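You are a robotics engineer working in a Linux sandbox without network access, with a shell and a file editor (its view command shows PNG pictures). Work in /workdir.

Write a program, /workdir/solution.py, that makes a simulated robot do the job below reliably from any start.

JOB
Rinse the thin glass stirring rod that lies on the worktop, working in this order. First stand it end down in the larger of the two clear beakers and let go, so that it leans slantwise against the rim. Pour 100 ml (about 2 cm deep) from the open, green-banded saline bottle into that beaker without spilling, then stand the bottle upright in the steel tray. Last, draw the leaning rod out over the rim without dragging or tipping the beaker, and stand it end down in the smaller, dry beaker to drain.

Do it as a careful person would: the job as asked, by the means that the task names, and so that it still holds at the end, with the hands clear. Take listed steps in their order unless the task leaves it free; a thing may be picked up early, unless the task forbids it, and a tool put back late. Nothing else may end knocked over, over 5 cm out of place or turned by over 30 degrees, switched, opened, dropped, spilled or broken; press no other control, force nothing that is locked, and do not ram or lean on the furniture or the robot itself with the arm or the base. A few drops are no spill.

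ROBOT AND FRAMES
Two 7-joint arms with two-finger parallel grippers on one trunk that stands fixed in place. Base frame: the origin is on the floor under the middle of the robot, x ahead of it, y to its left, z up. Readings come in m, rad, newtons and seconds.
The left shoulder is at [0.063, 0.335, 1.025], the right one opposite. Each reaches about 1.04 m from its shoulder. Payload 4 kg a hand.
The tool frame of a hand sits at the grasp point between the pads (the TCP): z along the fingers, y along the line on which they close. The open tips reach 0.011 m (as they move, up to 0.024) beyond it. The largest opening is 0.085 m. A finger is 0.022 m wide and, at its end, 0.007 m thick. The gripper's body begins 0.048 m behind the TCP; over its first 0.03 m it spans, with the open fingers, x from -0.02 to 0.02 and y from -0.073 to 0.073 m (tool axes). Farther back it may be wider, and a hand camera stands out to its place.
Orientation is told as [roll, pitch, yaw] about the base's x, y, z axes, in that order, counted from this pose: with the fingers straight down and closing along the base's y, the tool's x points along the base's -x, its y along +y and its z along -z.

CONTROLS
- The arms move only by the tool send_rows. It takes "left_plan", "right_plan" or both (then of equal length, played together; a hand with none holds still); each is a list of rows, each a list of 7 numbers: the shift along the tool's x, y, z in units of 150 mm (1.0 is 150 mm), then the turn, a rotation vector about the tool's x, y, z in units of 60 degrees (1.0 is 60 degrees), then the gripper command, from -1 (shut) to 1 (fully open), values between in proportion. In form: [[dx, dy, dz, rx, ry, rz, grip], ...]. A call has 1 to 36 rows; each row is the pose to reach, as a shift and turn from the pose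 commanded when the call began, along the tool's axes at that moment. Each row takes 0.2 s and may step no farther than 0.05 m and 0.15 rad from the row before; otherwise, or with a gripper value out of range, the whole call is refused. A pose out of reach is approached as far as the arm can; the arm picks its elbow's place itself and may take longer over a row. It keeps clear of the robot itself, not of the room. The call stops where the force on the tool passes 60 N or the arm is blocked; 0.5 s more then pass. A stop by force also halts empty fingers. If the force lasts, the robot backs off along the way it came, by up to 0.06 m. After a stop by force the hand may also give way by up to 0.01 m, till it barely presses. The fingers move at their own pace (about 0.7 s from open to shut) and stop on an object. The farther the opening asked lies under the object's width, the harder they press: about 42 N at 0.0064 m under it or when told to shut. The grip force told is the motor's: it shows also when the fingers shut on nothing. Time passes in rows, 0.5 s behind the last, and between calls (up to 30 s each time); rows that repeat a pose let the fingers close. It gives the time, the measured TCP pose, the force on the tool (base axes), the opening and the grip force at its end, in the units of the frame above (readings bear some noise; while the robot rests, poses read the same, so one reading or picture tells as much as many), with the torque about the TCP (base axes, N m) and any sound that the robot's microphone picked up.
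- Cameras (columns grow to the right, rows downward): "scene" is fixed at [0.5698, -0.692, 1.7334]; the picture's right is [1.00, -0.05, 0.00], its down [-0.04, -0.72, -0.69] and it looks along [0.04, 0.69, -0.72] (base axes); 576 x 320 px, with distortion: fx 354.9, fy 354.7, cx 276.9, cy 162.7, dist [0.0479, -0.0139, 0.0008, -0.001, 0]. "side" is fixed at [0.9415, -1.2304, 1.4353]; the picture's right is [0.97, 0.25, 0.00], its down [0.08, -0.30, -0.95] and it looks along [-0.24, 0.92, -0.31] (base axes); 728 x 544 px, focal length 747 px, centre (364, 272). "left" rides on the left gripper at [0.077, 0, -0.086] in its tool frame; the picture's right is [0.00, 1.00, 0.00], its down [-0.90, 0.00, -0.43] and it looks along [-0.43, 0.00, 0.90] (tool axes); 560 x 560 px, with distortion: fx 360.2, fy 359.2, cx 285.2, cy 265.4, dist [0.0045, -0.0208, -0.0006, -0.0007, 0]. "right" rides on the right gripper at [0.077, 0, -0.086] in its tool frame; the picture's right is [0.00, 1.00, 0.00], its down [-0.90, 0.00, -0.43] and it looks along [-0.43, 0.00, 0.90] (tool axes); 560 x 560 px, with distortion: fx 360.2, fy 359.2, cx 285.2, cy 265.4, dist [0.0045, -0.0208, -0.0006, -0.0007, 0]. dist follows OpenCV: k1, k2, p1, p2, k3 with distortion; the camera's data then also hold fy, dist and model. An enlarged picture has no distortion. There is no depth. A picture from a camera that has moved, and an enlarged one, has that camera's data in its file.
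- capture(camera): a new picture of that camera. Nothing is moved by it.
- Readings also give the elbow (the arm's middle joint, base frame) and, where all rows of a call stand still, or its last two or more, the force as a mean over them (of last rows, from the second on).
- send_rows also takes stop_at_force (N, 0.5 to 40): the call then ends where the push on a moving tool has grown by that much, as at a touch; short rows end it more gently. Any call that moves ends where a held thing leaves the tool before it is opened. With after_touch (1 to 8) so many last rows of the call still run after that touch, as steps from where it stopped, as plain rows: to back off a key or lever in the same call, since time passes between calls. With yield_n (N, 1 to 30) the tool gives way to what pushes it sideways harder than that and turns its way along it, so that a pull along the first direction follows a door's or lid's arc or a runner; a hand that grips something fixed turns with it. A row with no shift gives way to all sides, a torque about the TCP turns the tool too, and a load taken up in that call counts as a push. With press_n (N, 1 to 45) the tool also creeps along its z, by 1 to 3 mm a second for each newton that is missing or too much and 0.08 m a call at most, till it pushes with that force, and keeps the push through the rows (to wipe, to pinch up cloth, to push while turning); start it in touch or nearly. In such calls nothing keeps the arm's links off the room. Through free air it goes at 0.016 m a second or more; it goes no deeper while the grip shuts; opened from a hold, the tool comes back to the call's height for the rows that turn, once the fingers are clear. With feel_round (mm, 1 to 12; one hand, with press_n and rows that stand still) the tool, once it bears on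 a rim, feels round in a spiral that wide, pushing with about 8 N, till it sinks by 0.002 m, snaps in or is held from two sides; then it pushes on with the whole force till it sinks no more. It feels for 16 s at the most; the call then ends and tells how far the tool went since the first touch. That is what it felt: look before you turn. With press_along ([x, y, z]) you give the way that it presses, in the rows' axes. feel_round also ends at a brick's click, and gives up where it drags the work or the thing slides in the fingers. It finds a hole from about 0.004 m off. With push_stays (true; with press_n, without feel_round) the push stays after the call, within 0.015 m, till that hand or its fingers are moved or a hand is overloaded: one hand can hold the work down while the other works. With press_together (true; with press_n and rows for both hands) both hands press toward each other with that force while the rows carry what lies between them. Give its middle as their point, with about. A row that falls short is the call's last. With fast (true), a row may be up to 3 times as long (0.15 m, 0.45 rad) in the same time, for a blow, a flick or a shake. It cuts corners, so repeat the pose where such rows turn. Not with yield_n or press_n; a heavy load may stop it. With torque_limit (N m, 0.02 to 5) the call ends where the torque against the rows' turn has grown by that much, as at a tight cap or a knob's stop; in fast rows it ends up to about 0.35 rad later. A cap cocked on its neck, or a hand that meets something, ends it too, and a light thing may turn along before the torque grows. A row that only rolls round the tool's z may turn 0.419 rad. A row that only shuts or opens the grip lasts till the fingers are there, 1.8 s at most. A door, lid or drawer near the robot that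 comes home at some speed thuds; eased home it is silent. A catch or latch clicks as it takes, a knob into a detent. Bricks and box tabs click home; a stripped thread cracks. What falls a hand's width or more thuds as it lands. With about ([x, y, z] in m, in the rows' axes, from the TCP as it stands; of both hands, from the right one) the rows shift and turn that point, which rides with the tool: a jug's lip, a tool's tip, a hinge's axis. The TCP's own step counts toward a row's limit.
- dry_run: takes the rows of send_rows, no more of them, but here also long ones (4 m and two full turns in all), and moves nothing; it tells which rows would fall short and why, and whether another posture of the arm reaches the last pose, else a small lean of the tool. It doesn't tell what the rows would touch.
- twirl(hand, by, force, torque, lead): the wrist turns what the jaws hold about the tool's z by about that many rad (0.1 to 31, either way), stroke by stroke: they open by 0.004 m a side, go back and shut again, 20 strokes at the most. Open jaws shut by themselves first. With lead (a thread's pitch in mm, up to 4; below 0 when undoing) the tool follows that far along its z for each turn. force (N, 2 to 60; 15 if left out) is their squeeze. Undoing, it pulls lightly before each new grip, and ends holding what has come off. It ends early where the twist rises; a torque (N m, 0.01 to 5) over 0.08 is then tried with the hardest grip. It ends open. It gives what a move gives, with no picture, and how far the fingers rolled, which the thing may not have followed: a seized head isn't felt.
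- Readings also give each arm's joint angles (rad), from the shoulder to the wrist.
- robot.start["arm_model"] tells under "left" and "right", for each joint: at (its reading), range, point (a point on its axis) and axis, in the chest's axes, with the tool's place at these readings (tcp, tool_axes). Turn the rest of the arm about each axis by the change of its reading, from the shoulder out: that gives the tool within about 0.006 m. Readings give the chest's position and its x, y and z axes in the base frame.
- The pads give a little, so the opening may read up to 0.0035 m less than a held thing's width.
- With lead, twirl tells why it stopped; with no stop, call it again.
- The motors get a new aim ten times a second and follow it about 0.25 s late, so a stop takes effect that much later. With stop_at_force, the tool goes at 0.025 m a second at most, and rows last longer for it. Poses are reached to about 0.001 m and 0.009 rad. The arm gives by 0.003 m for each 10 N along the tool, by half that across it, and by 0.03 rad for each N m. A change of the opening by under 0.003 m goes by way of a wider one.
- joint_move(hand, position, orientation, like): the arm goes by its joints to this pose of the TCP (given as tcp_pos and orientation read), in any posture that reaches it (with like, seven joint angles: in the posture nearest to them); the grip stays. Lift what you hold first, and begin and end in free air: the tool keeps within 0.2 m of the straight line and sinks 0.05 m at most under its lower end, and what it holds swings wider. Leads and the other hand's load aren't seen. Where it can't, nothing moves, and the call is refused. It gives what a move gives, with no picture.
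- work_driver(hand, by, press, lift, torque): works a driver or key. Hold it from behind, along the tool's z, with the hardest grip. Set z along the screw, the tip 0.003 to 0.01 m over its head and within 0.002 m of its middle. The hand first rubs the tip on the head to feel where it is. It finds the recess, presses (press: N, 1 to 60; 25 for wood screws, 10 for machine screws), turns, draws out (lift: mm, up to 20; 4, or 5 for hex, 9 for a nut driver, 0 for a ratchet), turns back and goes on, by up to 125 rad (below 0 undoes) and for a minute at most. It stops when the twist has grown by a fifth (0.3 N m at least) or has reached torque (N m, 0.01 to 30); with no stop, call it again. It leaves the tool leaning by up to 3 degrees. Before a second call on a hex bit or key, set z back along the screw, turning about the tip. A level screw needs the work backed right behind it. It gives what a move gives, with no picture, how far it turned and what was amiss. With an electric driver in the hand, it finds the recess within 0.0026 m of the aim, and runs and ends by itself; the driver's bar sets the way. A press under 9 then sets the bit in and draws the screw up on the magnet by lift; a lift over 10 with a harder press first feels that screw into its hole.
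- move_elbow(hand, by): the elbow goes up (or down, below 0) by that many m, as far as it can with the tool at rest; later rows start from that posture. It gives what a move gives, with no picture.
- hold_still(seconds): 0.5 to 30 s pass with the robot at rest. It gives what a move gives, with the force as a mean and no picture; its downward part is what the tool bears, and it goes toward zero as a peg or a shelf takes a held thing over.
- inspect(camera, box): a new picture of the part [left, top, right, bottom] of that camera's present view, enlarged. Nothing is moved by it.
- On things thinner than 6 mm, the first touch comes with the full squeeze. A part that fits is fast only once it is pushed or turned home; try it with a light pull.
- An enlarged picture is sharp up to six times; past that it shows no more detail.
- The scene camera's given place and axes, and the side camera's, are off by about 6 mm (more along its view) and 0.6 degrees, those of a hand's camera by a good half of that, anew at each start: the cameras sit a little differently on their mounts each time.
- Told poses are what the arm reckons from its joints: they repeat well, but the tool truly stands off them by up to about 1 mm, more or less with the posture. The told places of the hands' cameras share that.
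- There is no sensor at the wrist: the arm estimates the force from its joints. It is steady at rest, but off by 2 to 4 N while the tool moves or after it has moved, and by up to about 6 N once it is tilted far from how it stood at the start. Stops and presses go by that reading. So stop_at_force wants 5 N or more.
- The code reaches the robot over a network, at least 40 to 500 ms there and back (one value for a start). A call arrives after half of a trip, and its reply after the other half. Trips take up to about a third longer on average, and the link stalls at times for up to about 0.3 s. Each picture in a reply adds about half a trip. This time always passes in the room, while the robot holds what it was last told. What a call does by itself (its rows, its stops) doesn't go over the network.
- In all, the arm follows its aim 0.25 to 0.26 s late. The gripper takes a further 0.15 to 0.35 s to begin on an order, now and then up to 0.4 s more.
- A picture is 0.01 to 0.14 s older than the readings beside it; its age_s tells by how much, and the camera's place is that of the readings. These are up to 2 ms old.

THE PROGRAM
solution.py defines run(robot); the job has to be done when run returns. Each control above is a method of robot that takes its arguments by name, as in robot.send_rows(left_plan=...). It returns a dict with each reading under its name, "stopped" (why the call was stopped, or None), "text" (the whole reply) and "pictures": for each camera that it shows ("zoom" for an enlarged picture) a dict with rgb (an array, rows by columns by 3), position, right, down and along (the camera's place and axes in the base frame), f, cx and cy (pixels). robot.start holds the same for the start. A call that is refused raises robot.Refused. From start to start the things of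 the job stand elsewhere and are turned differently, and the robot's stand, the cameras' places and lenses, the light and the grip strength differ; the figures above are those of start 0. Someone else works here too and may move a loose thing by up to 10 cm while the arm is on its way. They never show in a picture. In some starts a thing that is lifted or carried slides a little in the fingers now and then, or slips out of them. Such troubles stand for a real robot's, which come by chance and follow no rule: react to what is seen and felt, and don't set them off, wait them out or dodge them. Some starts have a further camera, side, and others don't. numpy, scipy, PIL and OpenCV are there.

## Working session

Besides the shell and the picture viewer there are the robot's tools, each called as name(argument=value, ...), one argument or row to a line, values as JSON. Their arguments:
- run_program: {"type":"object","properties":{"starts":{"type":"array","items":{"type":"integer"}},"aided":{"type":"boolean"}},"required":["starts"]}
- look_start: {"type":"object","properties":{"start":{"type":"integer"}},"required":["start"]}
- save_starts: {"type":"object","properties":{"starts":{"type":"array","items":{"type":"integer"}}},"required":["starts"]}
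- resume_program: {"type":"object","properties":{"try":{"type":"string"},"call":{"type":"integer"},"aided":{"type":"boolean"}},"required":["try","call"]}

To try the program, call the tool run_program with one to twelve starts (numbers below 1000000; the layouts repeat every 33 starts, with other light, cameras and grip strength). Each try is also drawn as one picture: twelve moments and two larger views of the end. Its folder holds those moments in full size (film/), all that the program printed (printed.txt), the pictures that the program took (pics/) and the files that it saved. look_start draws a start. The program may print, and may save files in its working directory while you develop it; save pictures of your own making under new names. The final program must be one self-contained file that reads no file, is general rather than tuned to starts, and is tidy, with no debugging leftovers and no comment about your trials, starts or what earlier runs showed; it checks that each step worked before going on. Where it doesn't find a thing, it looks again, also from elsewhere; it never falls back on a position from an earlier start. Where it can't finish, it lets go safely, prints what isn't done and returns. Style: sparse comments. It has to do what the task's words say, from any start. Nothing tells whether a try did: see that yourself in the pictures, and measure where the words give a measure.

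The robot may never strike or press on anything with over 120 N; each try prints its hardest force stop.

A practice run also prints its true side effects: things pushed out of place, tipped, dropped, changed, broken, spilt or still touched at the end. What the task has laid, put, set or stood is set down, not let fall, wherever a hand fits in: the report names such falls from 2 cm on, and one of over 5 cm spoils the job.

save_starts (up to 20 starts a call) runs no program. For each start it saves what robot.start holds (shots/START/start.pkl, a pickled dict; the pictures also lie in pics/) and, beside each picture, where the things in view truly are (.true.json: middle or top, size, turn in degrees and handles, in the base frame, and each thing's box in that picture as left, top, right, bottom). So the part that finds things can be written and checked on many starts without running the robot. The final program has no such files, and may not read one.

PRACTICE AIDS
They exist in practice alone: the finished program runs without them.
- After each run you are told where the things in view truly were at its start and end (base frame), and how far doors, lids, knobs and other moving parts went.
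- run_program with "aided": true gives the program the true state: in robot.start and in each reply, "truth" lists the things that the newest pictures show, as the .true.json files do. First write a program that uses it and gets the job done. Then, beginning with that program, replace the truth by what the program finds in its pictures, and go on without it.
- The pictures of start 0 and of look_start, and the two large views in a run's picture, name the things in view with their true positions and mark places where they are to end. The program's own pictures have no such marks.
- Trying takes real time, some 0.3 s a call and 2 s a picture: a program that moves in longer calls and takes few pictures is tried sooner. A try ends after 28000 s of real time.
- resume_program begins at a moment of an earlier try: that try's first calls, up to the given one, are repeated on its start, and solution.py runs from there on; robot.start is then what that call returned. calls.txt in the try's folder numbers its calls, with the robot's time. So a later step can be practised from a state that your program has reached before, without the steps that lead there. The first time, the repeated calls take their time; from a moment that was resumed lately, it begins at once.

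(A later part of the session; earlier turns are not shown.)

```bash
cd /workdir && cat src/d_plan.py
```

```text
# ---------------------------------------------------------------- planning

Option = namedtuple("Option", "cost path info")
Plan = namedtuple("Plan", "cost path info first last")


def leaning_rod(foot, beaker, azimuth, slack=0.0):
    """Pose of a rod that leans toward the azimuth, `slack` clear of floor, wall and rim."""
    inner = beaker.radius - BEAKER_WALL - ROD_RADIUS - slack
    low = foot - inner * heading(azimuth) + (BEAKER_FLOOR + ROD_RADIUS + slack) * UP
    along = unit(foot + inner * heading(azimuth) + beaker.height * UP - low)
    return frame(axes_from(along, UP), low - ROD_RADIUS * along)


def rod_ends(rod):
    return apply(rod, np.outer([0, ROD_LENGTH], UP))


def rod_between(foot, top):
    along = unit(top - foot)
    return frame(axes_from(along, np.eye(3)[np.argmin(np.abs(along))]), foot)


def pouring_bottle(foot, toward, facing, tilt):
    """Bottle pose with the lip just inside the large beaker's rim and the body clear of it."""
    beaker, inset = BEAKERS["large"], 0.024
    sin, cos = np.sin(np.radians(tilt)), np.cos(np.radians(tilt))
    below, out = BOTTLE_HEIGHT - np.array(BOTTLE_PROFILE[0]), np.array(BOTTLE_PROFILE[1]) - NECK_RADIUS
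    sag = np.interp(-inset - 0.006, out * cos - below * sin, out * sin + below * cos)
    lip = foot + (inset - beaker.radius) * heading(toward) + (beaker.height + max(sag, 0) + 0.011) * UP
    tip = turn(np.radians(tilt) * heading(toward + 90))
    base = lip - tip @ (NECK_RADIUS * heading(toward) + BOTTLE_HEIGHT * UP)
    return frame(tip @ turn(np.radians(facing) * UP), base)


class Planner:
    """Ranks ways to do each step with one arm, among the things as last seen."""

    def __init__(self, arm, things, table, others=()):
        self.arm, self.things, self.table, self.others = arm, things, table, list(others)

    def obstacles(self, *without):
        things = {k: v for k, v in self.things.items() if k not in without}
        found = [cylinder(things[k], b.radius + 0.003, b.height + 0.001)
                 for k, b in BEAKERS.items() if k in things]
        if "bottle" in things:
            found += [cylinder(things["bottle"], BOTTLE_RADIUS, 0.11),
                      cylinder(things["bottle"], 0.021, BOTTLE_HEIGHT)]
        if "tray" in things:
            found.append(slab(things["tray"], TRAY_HALF, TRAY_HEIGHT))
        if "rod" in things:
            found.append(capsule(*rod_ends(things["rod"]), ROD_RADIUS + 0.003))
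        if "table" not in without:
            found.append(lambda p: p[..., 2] - self.table + 0.01)
        return found + things.get("clutter", []) + self.others

    def sweep_cost(self, paths, balls, *without, **margins):
        return gap_cost(clearance(densify(paths, 0.03, 0.25), balls, self.obstacles(*without)), **margins)

    def ranked(self, options, *checks):
        """Add reach and the checks to each option's cost; gives those that pass, best first."""
        paths = np.array([o.path for o in options])
        cost = np.array([o.cost for o in options]) + self.arm.reach_cost(paths)
        for check in checks:
            alive = np.flatnonzero(np.isfinite(cost))
            for first in range(0, len(alive), 200):
                part = alive[first:first + 200]
                cost[part] += check(paths[part])
        return [Option(cost[i], paths[i], options[i].info) for i in np.argsort(cost) if np.isfinite(cost[i])]

    def high(self, pose):
        """The pose at travel height, drawn toward the shoulder where reach demands it."""
        pose = raised_to(pose, self.table + TRAVEL_HEIGHT)
        wrist = self.arm.wrist(pose) - self.arm.shoulder
        room = np.sqrt(max((self.arm.span - 0.06) ** 2 - wrist[2] ** 2, 0.01))
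        return shifted(pose, min(room / norm(wrist[:2]) - 1, 0) * wrist * [1, 1, 0])

    def rod_picks(self):
        """Paths are: entry, look, grasp, lifted. Info is the rod in the tool frame."""
        ends = rod_ends(self.things["rod"])
        options = []
        for (foot, top), flip, inset, lean in product((ends, ends[::-1]), (1, -1),
                                                      (ROD_GRIP_INSET, 0.016), (0, 20, 35)):
            along = unit(top - foot)
            square = -axes_from(along, UP)[:, 0]
            sin, cos = np.sin(np.radians(lean)), np.cos(np.radians(lean))
            axes = axes_from(cos * square - sin * along, flip * along)
            depth = TIP_REACH + (0.011 * sin - ROD_RADIUS + 0.0005) / cos
            grasp = backed(frame(axes, top - inset * along), depth)
            look = shifted(grasp, 0.05 * UP)
            held = np.linalg.inv(grasp) @ rod_between(foot, top)
            options.append(Option(lean / 10 + (inset < ROD_GRIP_INSET) + 0.5 * (flip < 0),
                                  [self.high(look), look, grasp, look], held))
        return self.ranked(
            options,
            lambda p: self.sweep_cost(p[:, :3], hand_balls(0.024), "rod", "table", "tray"),
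            lambda p: self.sweep_cost(p[:, 1:3], hand_balls(0.024), "rod", "table", least=0, ample=0.012))

    def rod_draws(self, name):
        rod = self.things["rod"]
        along, top = rod[:3, 2], rod_ends(rod)[1]
        out = self.things[name] + (BEAKERS[name].height + 0.03) * UP - rod[:3, 3]
        options = []
        for slant, spin, flip in product((20, 35, 55, 90), range(0, 360, 20), (1, -1)):
            side = turn(np.radians(spin) * along) @ axes_from(along, UP)[:, 0]
            fingers = np.sin(np.radians(slant)) * side - np.cos(np.radians(slant)) * along
            grasp = backed(frame(axes_from(fingers, flip * along), top - ROD_GRIP_INSET * along), 0.008)
            look, drawn = backed(grasp, 0.065), shifted(grasp, out)
            held = np.linalg.inv(grasp) @ frame(axes_from(along, side), rod[:3, 3])
            options.append(Option(2 * grasp[2, 1] ** 2 + max(0, -grasp[2, 0]),
                                  [self.high(look), look, grasp, drawn], held))
        return self.ranked(options, lambda p: self.sweep_cost(p, hand_balls(0.035), "rod", name),
                           lambda p: self.sweep_cost(p[:, 1:3], hand_balls(0.035), "rod", ample=0.018))

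    def rod_stands(self, name, held, lean_costs):
        """Paths are: hover, release, backed off, high."""
        foot, beaker, to_tool = self.things[name], BEAKERS[name], np.linalg.inv(held)
        options = []
        for azimuth, cost in lean_costs.items():
            rod = leaning_rod(foot, beaker, azimuth, slack=0.003)
            for spin in np.radians(range(0, 360, 15)):
                release = rod @ frame(turn(spin * UP), 0) @ to_tool
                hover = shifted(release, foot + (beaker.height + 0.03) * UP - rod[:3, 3])
                away = backed(release, 0.065)
                if release[2, 2] < 0.1:
                    options.append(Option(cost + max(0, -release[2, 0]),
                                          [hover, release, away, self.high(away)], azimuth))
        return self.ranked(
            options,
            lambda p: self.sweep_cost(p[:, 1:3], hand_balls(0.03), "rod", ample=0.018),
            lambda p: self.sweep_cost(p, hand_balls(0.03), "rod", name),
            lambda p: self.sweep_cost(p[:, :2], rod_balls(held), "rod", "table", "tray", name))

    def bottle_picks(self):
        """Paths are: entry, look, grasp, lifted. Info is the bottle in the tool frame."""
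        foot = self.things["bottle"]
        options = []
        for azimuth, dip in product(range(-100, 101, 10), (8, 18, 28, 38)):
            grasp = frame(aim(azimuth, dip), foot + BOTTLE_GRIP_HEIGHT * UP)
            look = backed(grasp, 0.075)
            held = np.linalg.inv(grasp) @ frame(turn(np.radians(azimuth) * UP), foot)
            options.append(Option(abs(dip - 20) / 30,
                                  [self.high(look), look, grasp, shifted(grasp, 0.03 * UP)], held))
        return self.ranked(options, lambda p: self.sweep_cost(p, hand_balls(FULL_OPENING), "bottle"))

    def pours(self, held):
        """Paths are: upright beside the beaker, then tilted ever more. Info is (toward, facing)."""
        foot, to_tool = self.things["large"], np.linalg.inv(held)
        options = []
        for facing, offset in product(range(-90, 91, 15), (-120, -105, -90, -75, -60, -45, 45, 60, 75, 90, 105, 120)):
            toward = facing + offset
            ready = frame(turn(np.radians(facing) * UP), foot - 0.11 * heading(toward) + 0.145 * UP)
            tilted = [pouring_bottle(foot, toward, facing, tilt) for tilt in (45, 60, 90)]
            tilted[0] = shifted(tilted[0], 0.02 * UP)
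            options.append(Option((abs(abs(offset) - 90) / 35) ** 2, np.array([ready] + tilted) @ to_tool,
                                  (toward, facing)))
        hand, bottle = hand_balls(2 * BOTTLE_RADIUS), bottle_balls(held)
        return self.ranked(options, lambda p: self.sweep_cost(p, bottle, "bottle", "large"),
                           lambda p: self.sweep_cost(p, hand, "bottle"))

    def bottle_stands(self, held):
        """Paths are: hover, standing, backed off, high."""
        tray, to_tool = self.things["tray"], np.linalg.inv(held)
        options = []
        for facing, along in product(range(-90, 91, 10), (0, -0.02, 0.02, -0.04, 0.04)):
            spot = tray[:3, 3] + along * tray[:3, 0] + TRAY_FLOOR * UP
            standing = frame(turn(np.radians(facing) * UP), spot) @ to_tool
            away = backed(standing, 0.075)
            options.append(Option(abs(along) * 15,
                                  [shifted(standing, 0.04 * UP), standing, away, self.high(away)], None))
        return self.ranked(
            options,
            lambda p: self.sweep_cost(p, hand_balls(FULL_OPENING), "bottle", "tray", "table"),
            lambda p: self.sweep_cost(p[:, 1:3], hand_balls(FULL_OPENING), "bottle", least=0, ample=0.01),
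            lambda p: self.sweep_cost(p[:, :2], bottle_balls(held), "bottle", "tray", "table"))

    def carry(self, pose, posture, name, held, options):
        """Best plan that takes the held thing from here into one of the options.

        Its path is the present pose, three way points, then the option's path.
        """
        rod = name == "rod"
        load, hand = (rod_balls(held), hand_balls(0.006)) if rod else (bottle_balls(held), hand_balls(0.06))
        routes = []
        for option, height, back in product(options[:40], (0.045, 0.145, 0.2, 0.26), (0, 0.07, 0.14)):
            turned = pose @ frame(turn(0.5 * rod * difference(pose, option.path[0])[1]), 0)
            leave, arrive = (raised_to(p, p[2, 3] + self.table + height - (p @ held)[2, 3])
                             for p in (turned, option.path[0]))
            retreat = back * unit((self.arm.shoulder - pose[:3, 3]) * [1, 1, 0])
            way = [pose, shifted(pose, retreat), shifted(leave, retreat), arrive]
            routes.append(Option(option.cost + 3 * height + 3 * back, [*way, *option.path], option.info))
        if not routes:
            return None
        tight = min(clearance(pose[None], balls, self.obstacles(name, "table")) for balls in (load, hand))
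        least = min(0.008, tight - 0.001)
        routes = self.ranked(routes, lambda p: self.sweep_cost(p[:, :5], load, name, "table", least=least),
                             lambda p: self.sweep_cost(p[:, :5], hand, name, "table", least=least))[:200]
        if not routes:
            return None
        cost, last = self.arm.rehearse(np.tile(posture, (len(routes), 1)),
                                       np.array([r.path for r in routes]), self.obstacles(name))
        cost += [r.cost for r in routes]
        best = np.argmin(cost)
        return Plan(cost[best], *routes[best][1:], posture, last[best]) if np.isfinite(cost[best]) else None

    def reaches(self, name, options):
        """Plans for the options from a posture of free choice, best first."""
        options = options[:40]
        if not options:
            return []
        paths = np.array([o.path for o in options])
        first = self.arm.postures(paths[:, 0])
        cost, last = self.arm.rehearse(first.reshape(-1, 7), np.repeat(paths, 6, 0), self.obstacles(name))
        cost, last = cost.reshape(-1, 6) + 0.6 * np.abs(first[..., 2]), last.reshape(first.shape)
        plans = []
        for (i, option), wrist in product(enumerate(options), (0, 1)):
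            k = wrist + 2 * np.argmin(cost[i, wrist::2])
            if np.isfinite(cost[i, k]):
                plans.append(Plan(option.cost + cost[i, k], *option[1:], first[i, k], last[i, k]))
        return sorted(plans, key=lambda plan: plan.cost)

    def with_sequel(self, plans, sequel_cost):
        """The pick that is cheapest together with what has to follow it."""
        best = None
        for tried, plan in enumerate(plans[:24]):
            if best and (tried >= 8 or plan.cost + 2.5 > best.cost):
                break
            cost = plan.cost + sequel_cost(plan)
            if cost < (best.cost if best else np.inf):
                best = plan._replace(cost=cost)
        return best

    def fetch_rod(self, source, target, lean_costs):
        def sequel_cost(plan):
            stand = self.carry(plan.path[-1], plan.last, "rod", plan.info,
                               self.rod_stands(target, plan.info, lean_costs))
            return stand.cost if stand else np.inf
        picks = self.rod_draws(source) if source else self.rod_picks()
        return self.with_sequel(self.reaches("rod", picks), sequel_cost)

    def fetch_bottle(self, to_pour):
        def sequel_cost(plan):
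            steps = [self.bottle_stands] + [self.pours] * to_pour
            sequels = [self.carry(plan.path[-1], plan.last, "bottle", plan.info, s(plan.info)) for s in steps]
            return sum(s.cost if s else np.inf for s in sequels)
        return self.with_sequel(self.reaches("bottle", self.bottle_picks()), sequel_cost)

    def lean_costs(self):
        """How much a rod leaning each way in the large beaker would hinder the later steps."""
        costs = {}
        for azimuth in range(0, 360, 30):
            rod = leaning_rod(self.things["large"], BEAKERS["large"], azimuth)
            later = Planner(self.arm, {**self.things, "rod": rod}, self.table)
            picks = later.bottle_picks()
            steps = [picks, later.rod_draws("large")]
            steps += [step(picks[0].info) if picks else [] for step in (later.pours, later.bottle_stands)]
            costs[azimuth] = sum(options[0].cost if options else 15 for options in steps)
        return {azimuth: cost - min(costs.values()) for azimuth, cost in costs.items()}
```

```bash
cd /workdir && cat src/x_aided.py; cat src/x_survey.py; cat tplan.py; cat vol.py; cat mont.py; cat show.py
```

```text
import pickle
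def run(robot):
    rd=dict(robot.start); R=Arm(robot,'right',rd); L=Arm(robot,'left',rd); log=[]
    T={}
    def snap(cam,tag,at=None,size=0.2):
        r=robot.capture(camera=cam); c=r['pictures'][cam]
        if at is not None:
            d=(np.array(at)-c['position'])@np.c_[c['right'],c['down'],c['along']]
            u=d[:2]/d[2]*c['f']+[c['cx'],c['cy']]; h=size/2/d[2]*c['f']
            log.append((tag,cam,c,r.get('truth'),R.pose,L.pose))
            H,W=c['rgb'].shape[:2]
            r=robot.inspect(camera=cam,box=[int(max(u[0]-h,0)),int(max(u[1]-h,0)),int(min(u[0]+h,W)),int(min(u[1]+h,H))]); c=r['pictures']['zoom']
        log.append((tag,cam,c,r.get('truth'),R.pose,L.pose))
        for t in r.get('truth',[]): T[t['name']]=t
        print(tag,cam,[t for t in r.get('truth',[]) if t['name'] in('glass stirring rod','saline bottle','waste beaker')])
    for t in robot.start['truth']: T[t['name']]=t
    th={}
    for k,n in (('large','waste beaker'),('small','lab beaker')):
        th[k]=np.r_[T[n]['centre'][:2],.87]+.002*heading(T[n]['yaw'])
    th['bottle']=np.r_[T['saline bottle']['centre'][:2],.87]
    t=T['spare steel tray']; th['tray']=frame(turn(np.radians(t['yaw'])*UP),np.r_[t['top'][:2],.87])
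    c=np.array(T['glass stirring rod']['centre']); th['rod']=rod_between(c-.1*Y,c+.1*Y)
    b=np.r_[c[:2],.87]-[.7,-.18,0]
    th['clutter']=[cylinder(b+[.85,.26,0],.05,.17),cylinder(b+[.85,.26,0],.02,.23),capsule(b+[.85,.26,.205],b+[.77,.26,.205],.02),cylinder(b+[1.04,-.06,0],.06,.12),cylinder(b+[1.07,.14,0],.035,.25),cylinder(b+[1.05,-.22,0],.04,.08),lambda p:b[0]+1.13-p[...,0]]
    try:
        L.swing(frame(aim(-35,25),[.47,.36,1.17]))
        P=Planner(R,th,.87,L.as_obstacles())
        lc=P.lean_costs(); a=P.fetch_rod(None,'large',lc)
        R.swing(a.path[0],a.first); R.opening=0.024; R.move(a.path[1]); snap('right','rodlook')
        R.move(shifted(a.path[2],0.006*UP),step=.015); print('touch',R.lower_to_touch(0.012),rd['text'],a.path[2][2,3])
        R.move(shifted(R.pose,0.0015*UP)); print(rd['text']); R.grip(0); print(rd['text'])
        snap('side','grasp',R.pose[:3,3],.12); snap('right','grasp')
        held=np.linalg.inv(R.pose)@a.path[2]@a.info
        R.move(a.path[3],step=.015); snap('right','lifted'); snap('left','lifted',rod_ends(R.pose@held).mean(0),.3)
        p=P.carry(R.pose,R.joints,'rod',held,P.rod_stands('large',held,lc))
        R.move(*p.path[1:5]); snap('right','hover'); snap('left','hover',rod_ends(R.pose@held).mean(0),.3)
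        R.move(p.path[5],step=.012); snap('right','in'); snap('side','in',th['large']+.08*UP,.22)
        R.grip(0.03); snap('side','released',th['large']+.08*UP,.22)
        R.move(p.path[6]); snap('right','released'); snap('left','released',th['large']+.08*UP,.25); R.move(p.path[7]); print('joints',R.joints,p.last)
        th['rod']=leaning_rod(th['large'],BEAKERS['large'],p.info); print('model',rod_ends(th['rod']))
        a=P.fetch_bottle(True); R.swing(a.path[0],a.first); R.opening=FULL_OPENING; R.move(a.path[1]); snap('right','botlook')
        R.move(a.path[2],step=.015); R.grip(0.05); print(rd['text']); snap('right','botgrasp'); R.move(a.path[3],step=.01); R.wait(1); print(rd['text']); snap('right','botlift')
        held=a.info
        p=P.carry(R.pose,R.joints,'bottle',held,P.pours(held)); R.move(*p.path[1:6]); snap('right','pour45'); snap('side','pour45',th['large']+.1*UP,.25)
        for tilt in (55,60,64,68,72,76):
            R.move(pouring_bottle(th['large'],*p.info,tilt)@np.linalg.inv(held),angle=.01,step=.005)
            snap('side','pour%d'%tilt,th['large']+.1*UP,.25); R.wait(3); print(tilt,angle_between((R.pose@held)[:3,2],UP),rd['right_force'],rd['right_moment'],[k for k in rd if 'sound' in k]); snap('side','poured%d'%tilt,th['large']+.04*UP,.12)
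        snap('right','poured'); snap('left','poured',th['large']+.08*UP,.25)
        R.move(p.path[6],p.path[5],p.path[4])
        p=P.carry(R.pose,R.joints,'bottle',held,P.bottle_stands(held)); R.move(*p.path[1:5]); snap('right','trayhover')
        R.move(shifted(p.path[5],.006*UP),step=.01); print('touch',R.lower_to_touch(.015),rd['text'],p.path[5][2,3]); R.grip(FULL_OPENING); R.move(p.path[6],step=.015); snap('right','stood'); R.move(p.path[7])
        th['bottle']=(p.path[5]@held)[:3,3]
        snap('side','stood',th['bottle']+.07*UP,.17); snap('scene','level',th['large']+.05*UP,.15); snap('left','level',th['large']+.05*UP,.15)
        lc=dict.fromkeys(range(0,360,20),0)
        a=P.fetch_rod('large','small',lc); R.swing(a.path[0],a.first); R.opening=.035; R.move(a.path[1]); snap('right','drawlook'); R.move(a.path[2],step=.012); snap('right','drawat'); R.grip(0); snap('right','drawgrip'); print(rd['text'])
        R.move(a.path[3],step=.012); snap('right','drawn'); held=a.info
        p=P.carry(R.pose,R.joints,'rod',held,P.rod_stands('small',held,lc))
        R.move(*p.path[1:5]); snap('right','hover'); snap('left','hover',rod_ends(R.pose@held).mean(0),.3)
        R.move(p.path[5],step=.012); R.grip(0.03); R.move(p.path[6]); snap('right','released'); snap('left','released',th['small']+.08*UP,.25); R.move(p.path[7])
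    except Exception as e:
        import traceback; traceback.print_exc(); print(repr(e),rd['text'])
    pickle.dump(log,open('log.pkl','wb'))
    print('.'*3000)
import pickle
def run(robot):
    rd=dict(robot.start); R=Arm(robot,'right',rd); L=Arm(robot,'left',rd); log=[]
    cams=robot.start['pictures']
    def cp(c): return frame(np.c_[c['right'],c['down'],c['along']],c['position'])
    mount={a.name:np.linalg.inv(a.pose)@cp(cams[a.name]) for a in (R,L)}
    def snap(cam,tag,pts=None):
        if pts is None: r=robot.capture(camera=cam); c=r['pictures'][cam]
        else:
            c=cams[cam]; P=cp(c) if cam not in mount else (R if cam=='right' else L).pose@mount[cam]
            d=(np.array(pts)-P[:3,3])@P[:3,:3]; u=d[:,:2]/d[:,2:]*c['f']+[c['cx'],c['cy']]
            H,W=c['rgb'].shape[:2]; u=np.clip(u,0,[W,H])
            r=robot.inspect(camera=cam,box=[int(x) for x in [*u.min(0),*u.max(0)]]); c=r['pictures']['zoom']
        log.append((tag,cam,c,r.get('truth'),R.pose,L.pose))
    def station(a,place,roll):
        place=np.array(place)*[1,a.side,1]; along=unit(np.array([.72,0,.87])-place)
        cam=frame(axes_from(along,np.cross(along,UP))@turn(np.radians(roll*a.side)*UP),place)
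        return cam@np.linalg.inv(mount[a.name])
    T={t['name']:t for t in robot.start['truth']}
    cube=np.array(list(product((-1,1),repeat=3)))
    try:
        snap('scene','s',[.76,0,.95]+cube*[.24,.4,.08])
        for a in (L,R):
            for k,(pl,roll) in enumerate([((.54,0,1.38),35),((.58,.36,1.32),-35),((.42,.2,1.33),0)]+[((.44,.44,1.5),0)]*(a is L)):
                p=station(a,pl,roll); a.swing(p); snap(a.name,'s%d'%k)
        snap('right','bot',T['saline bottle']['centre']+cube*[.03,.03,.075])
    except Exception as e:
        import traceback; traceback.print_exc(); print(repr(e),rd['text'])
    pickle.dump(log,open('log.pkl','wb'))
import sys,pickle,json,glob,time
exec(''.join(open(f'src/{n}.py').read() for n in ('a_base','b_arm','d_plan')))
np.set_printoptions(precision=2,suppress=True,linewidth=200)
def truth_things(L):
    T={t['name']:t for t in L}; o={}
    for k,n in (('large','waste beaker'),('small','lab beaker')):
        o[k]=np.r_[T[n]['centre'][:2],.87]+.002*heading(T[n]['yaw'])
    o['bottle']=np.r_[T['saline bottle']['centre'][:2],.87]
    t=T['spare steel tray']; o['tray']=frame(turn(np.radians(t['yaw'])*UP),np.r_[t['top'][:2],.87])
    c=np.array(T['glass stirring rod']['centre']); o['rod']=rod_between(c-.1*Y,c+.1*Y)
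    b=np.r_[c[:2],.87]-[.7,-.18,0]
    o['clutter']=[cylinder(b+[.85,.26,0],.05,.17),cylinder(b+[.85,.26,0],.02,.23),capsule(b+[.85,.26,.205],b+[.77,.26,.205],.02),cylinder(b+[1.04,-.06,0],.06,.12),cylinder(b+[1.07,.14,0],.035,.25),cylinder(b+[1.05,-.22,0],.04,.08),lambda p:b[0]+1.13-p[...,0]]
    return o
def azel(P): return round(float(np.degrees(np.arctan2(P[1,2],P[0,2])))),round(float(np.degrees(np.arcsin(-np.clip(P[2,2],-1,1)))))
if __name__=='__main__':
  for s in map(int,sys.argv[1:]):
    st=pickle.load(open(f'shots/{s}/start.pkl','rb'))
    th=truth_things(sum((json.load(open(f))['things'] for f in glob.glob(f'shots/{s}/pics/*.true.json')),[]))
    arm=Arm(None,'right',st); P=Planner(arm,th,.87); t=time.time()
    lc=P.lean_costs(); t1=time.time()-t
    a=P.fetch_rod(None,'large',lc)
    b=P.carry(a.path[-1],a.last,'rod',a.info,P.rod_stands('large',a.info,lc))
    print(s,'lean',np.array(list(lc.values())),'%.1fs'%t1); print('  rod %.1f'%a.cost,a.path[2][:2,3],azel(a.path[2]),'lean',b.info,'%.1f'%b.cost,azel(b.path[5]),a.first,b.last,'%.1fs'%(time.time()-t)); t=time.time()
    th['rod']=leaning_rod(th['large'],BEAKERS['large'],b.info)
    a=P.fetch_bottle(True)
    if a:
        b=P.carry(a.path[-1],a.last,'bottle',a.info,P.pours(a.info)); c=P.carry(a.path[-1],a.last,'bottle',a.info,P.bottle_stands(a.info))
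        print('  bot %.1f'%a.cost,azel(a.path[2]),'pour',b.info,'%.1f %.1f'%(b.cost,c.cost),azel(c.path[5]),a.first,b.last,'%.1fs'%(time.time()-t)); t=time.time()
        th['bottle']=(c.path[5]@a.info)[:3,3]
    else: print('  NO BOTTLE')
    lc=dict.fromkeys(range(0,360,20),0)
    a=P.fetch_rod('large','small',lc)
    if a:
        b=P.carry(a.path[-1],a.last,'rod',a.info,P.rod_stands('small',a.info,lc))
        print('  draw %.1f'%a.cost,azel(a.path[2]),'yz %.2f'%a.path[2][2,1],a.info[:3,2],'lean',b.info,'%.1f'%b.cost,azel(b.path[5]),a.first,b.last,'%.1fs'%(time.time()-t),flush=True)
    else: print('  NO DRAW')
import numpy as np
def kept(tilt,wall=0.001,floor=0.002):
    z=np.arange(floor+.00025,.143,.0005); r=np.interp(z,[0,.098,.127,.143],[.03,.03,.016,.016])-wall
    t=np.radians(tilt); u=np.clip(((.016-wall)-(.143-z)/np.tan(t))/r,-1,1)
    return (r*r*(np.arccos(u)-u*np.sqrt(1-u*u))).sum()*.0005*1e6
if __name__=='__main__':
  for t in range(40,96,4): print(t,round(kept(t)),round(kept(t,0,0)))
import sys, cv2, numpy as np
def mont(ims,cols,size=None):
    if size: ims=[cv2.resize(i,None,fx=size/max(i.shape[:2]),fy=size/max(i.shape[:2]),interpolation=cv2.INTER_AREA) for i in ims]
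    h=max(i.shape[0] for i in ims); w=max(i.shape[1] for i in ims)
    rows=(len(ims)+cols-1)//cols
    o=np.zeros((rows*h,cols*w,3),np.uint8)
    for k,i in enumerate(ims):
        if i.ndim==2: i=np.dstack([i]*3)
        o[k//cols*h:k//cols*h+i.shape[0],k%cols*w:k%cols*w+i.shape[1]]=i
    return o
if __name__=='__main__':
    ims=[]
    for f in sys.argv[4:]:
        i=cv2.imread(f); cv2.putText(i,f.split('/')[-1][:-4],(4,16),0,0.55,(0,0,255),1); ims.append(i)
    cv2.imwrite(sys.argv[1],mont(ims,int(sys.argv[2]),int(sys.argv[3])))
import sys,pickle,cv2,re
from mont import mont
log=pickle.load(open(sys.argv[1]+'/log.pkl','rb')); ims=[]
for e in log:
    tag,cam,c=e[:3]; n=f"{tag}:{cam}:{'z' if 'dist' not in c and (cam!='side' or c['f']>800) else 'f'}"
    if re.search(sys.argv[2],n):
        i=c['rgb'][:,:,::-1].copy(); cv2.putText(i,n,(4,20),0,.7,(0,0,255),2); ims.append(i)
cv2.imwrite('v/a.png',mont(ims,int(sys.argv[3]),int(sys.argv[4])))
```

```bash
cd /workdir && python show.py runs/005_start33 '.' 3 560 && ls runs/004_start5 runs/004_start5/film runs/005_start33
```

```text
runs/004_start5:
calls.txt
film
film.png
log.pkl
pics
printed.txt
solution.py

runs/004_start5/film:
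00_0s.png
01_28s.png
02_39s.png
03_74s.png
04_90s.png
05_101s.png
06_108s.png
07_120s.png
08_135s.png
09_151s.png
10_161s.png
11_181s.png

runs/005_start33:
calls.txt
film
film.png
log.pkl
pics
printed.txt
solution.py
```

View /workdir/v/a.png

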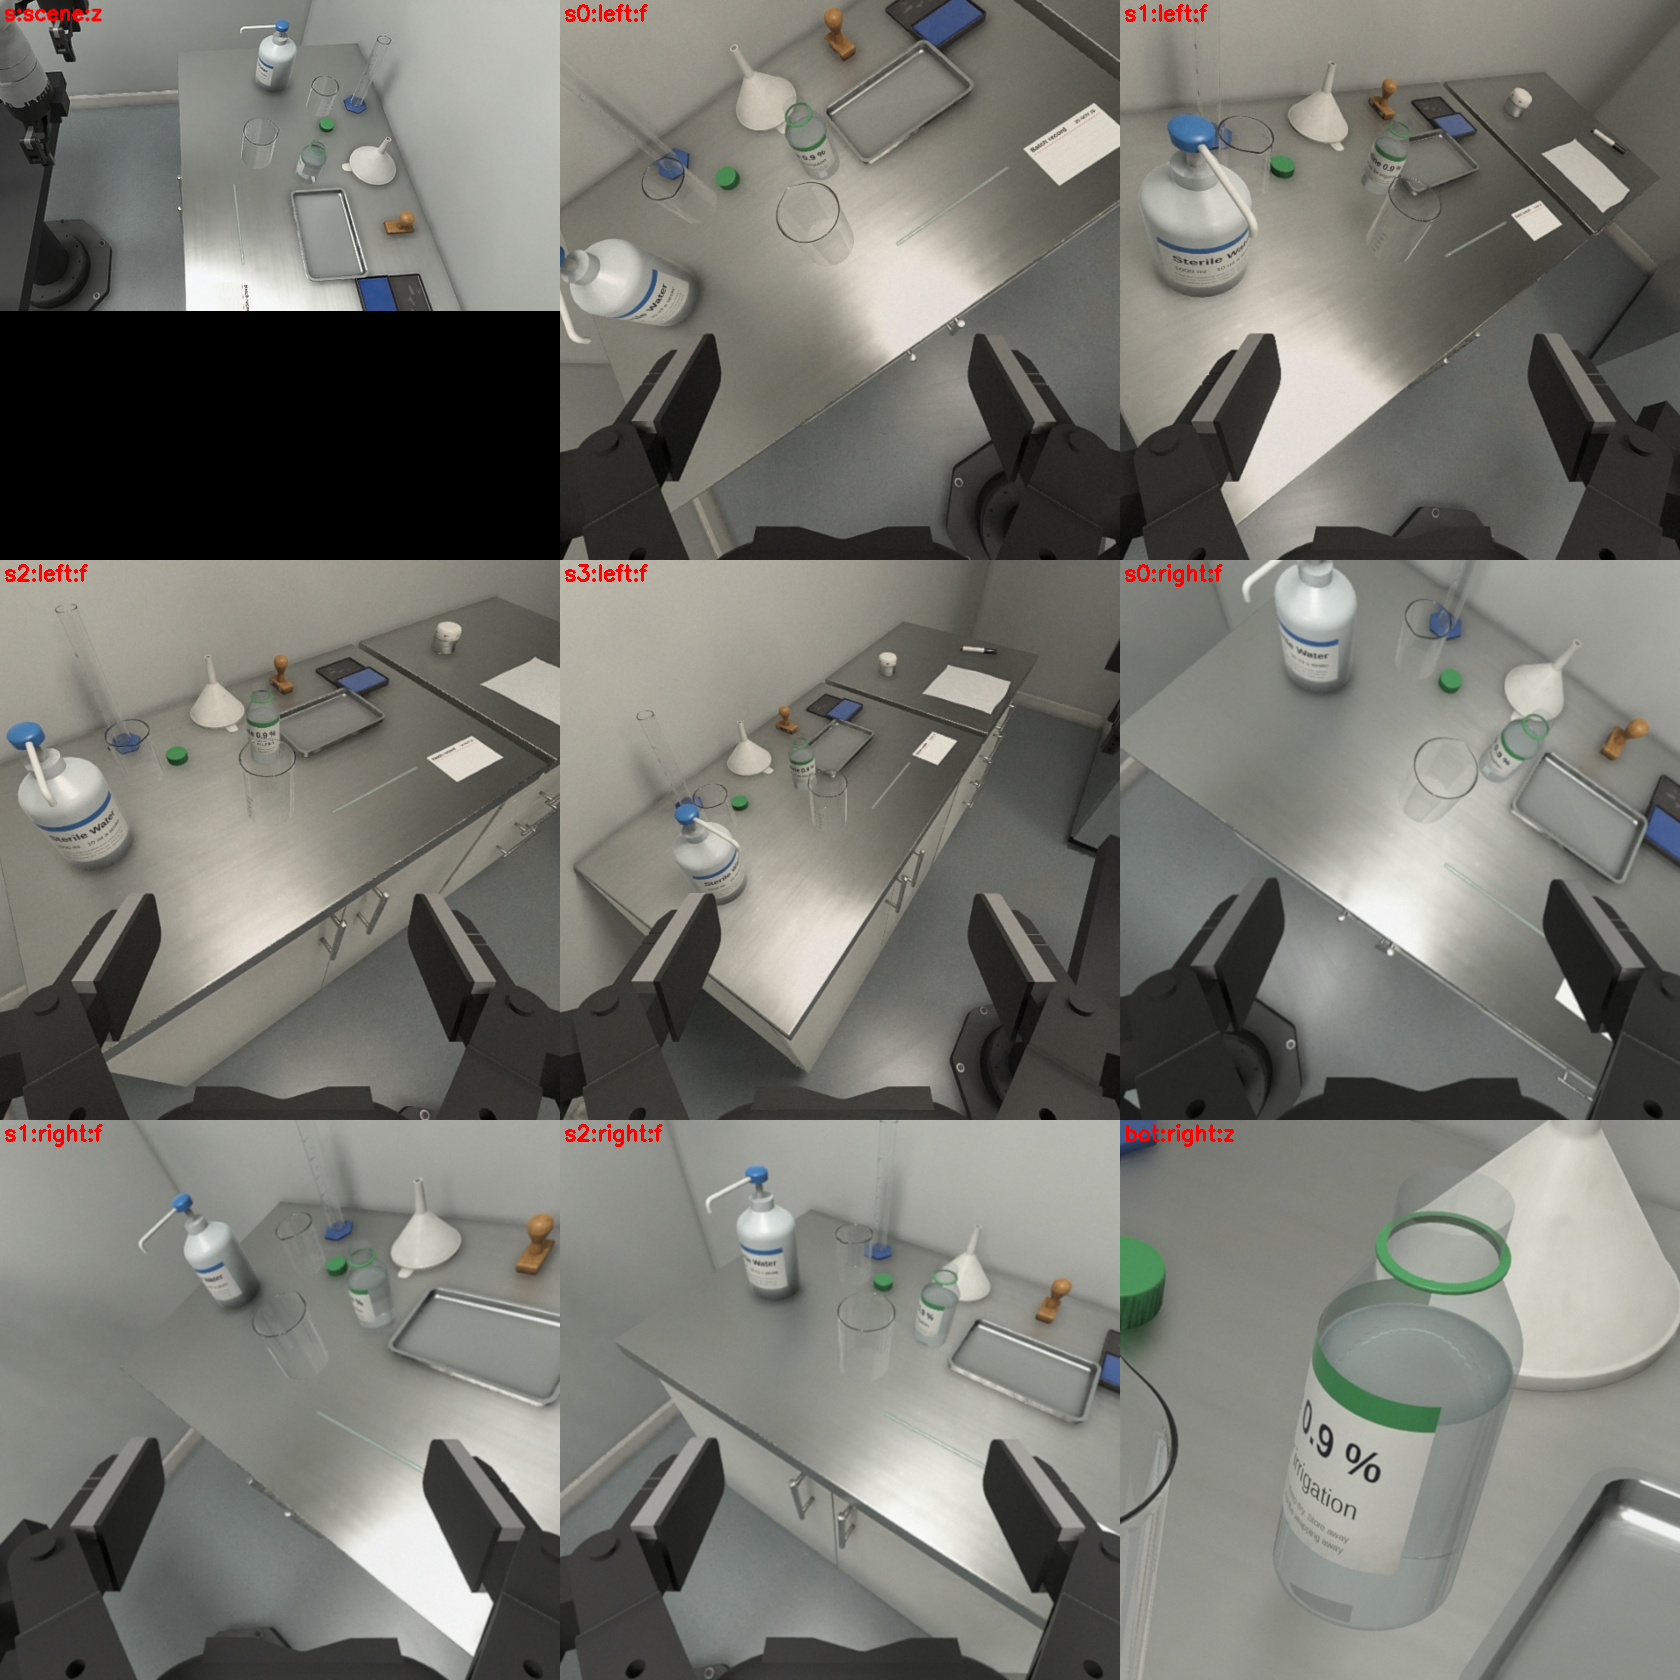

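```bash
cd /workdir && python show.py runs/004_start5 ':right:' 5 360 && cp v/a.png v/b.png && python show.py runs/004_start5 ':(left|scene):z' 4 420
```

```text
(no output)
```

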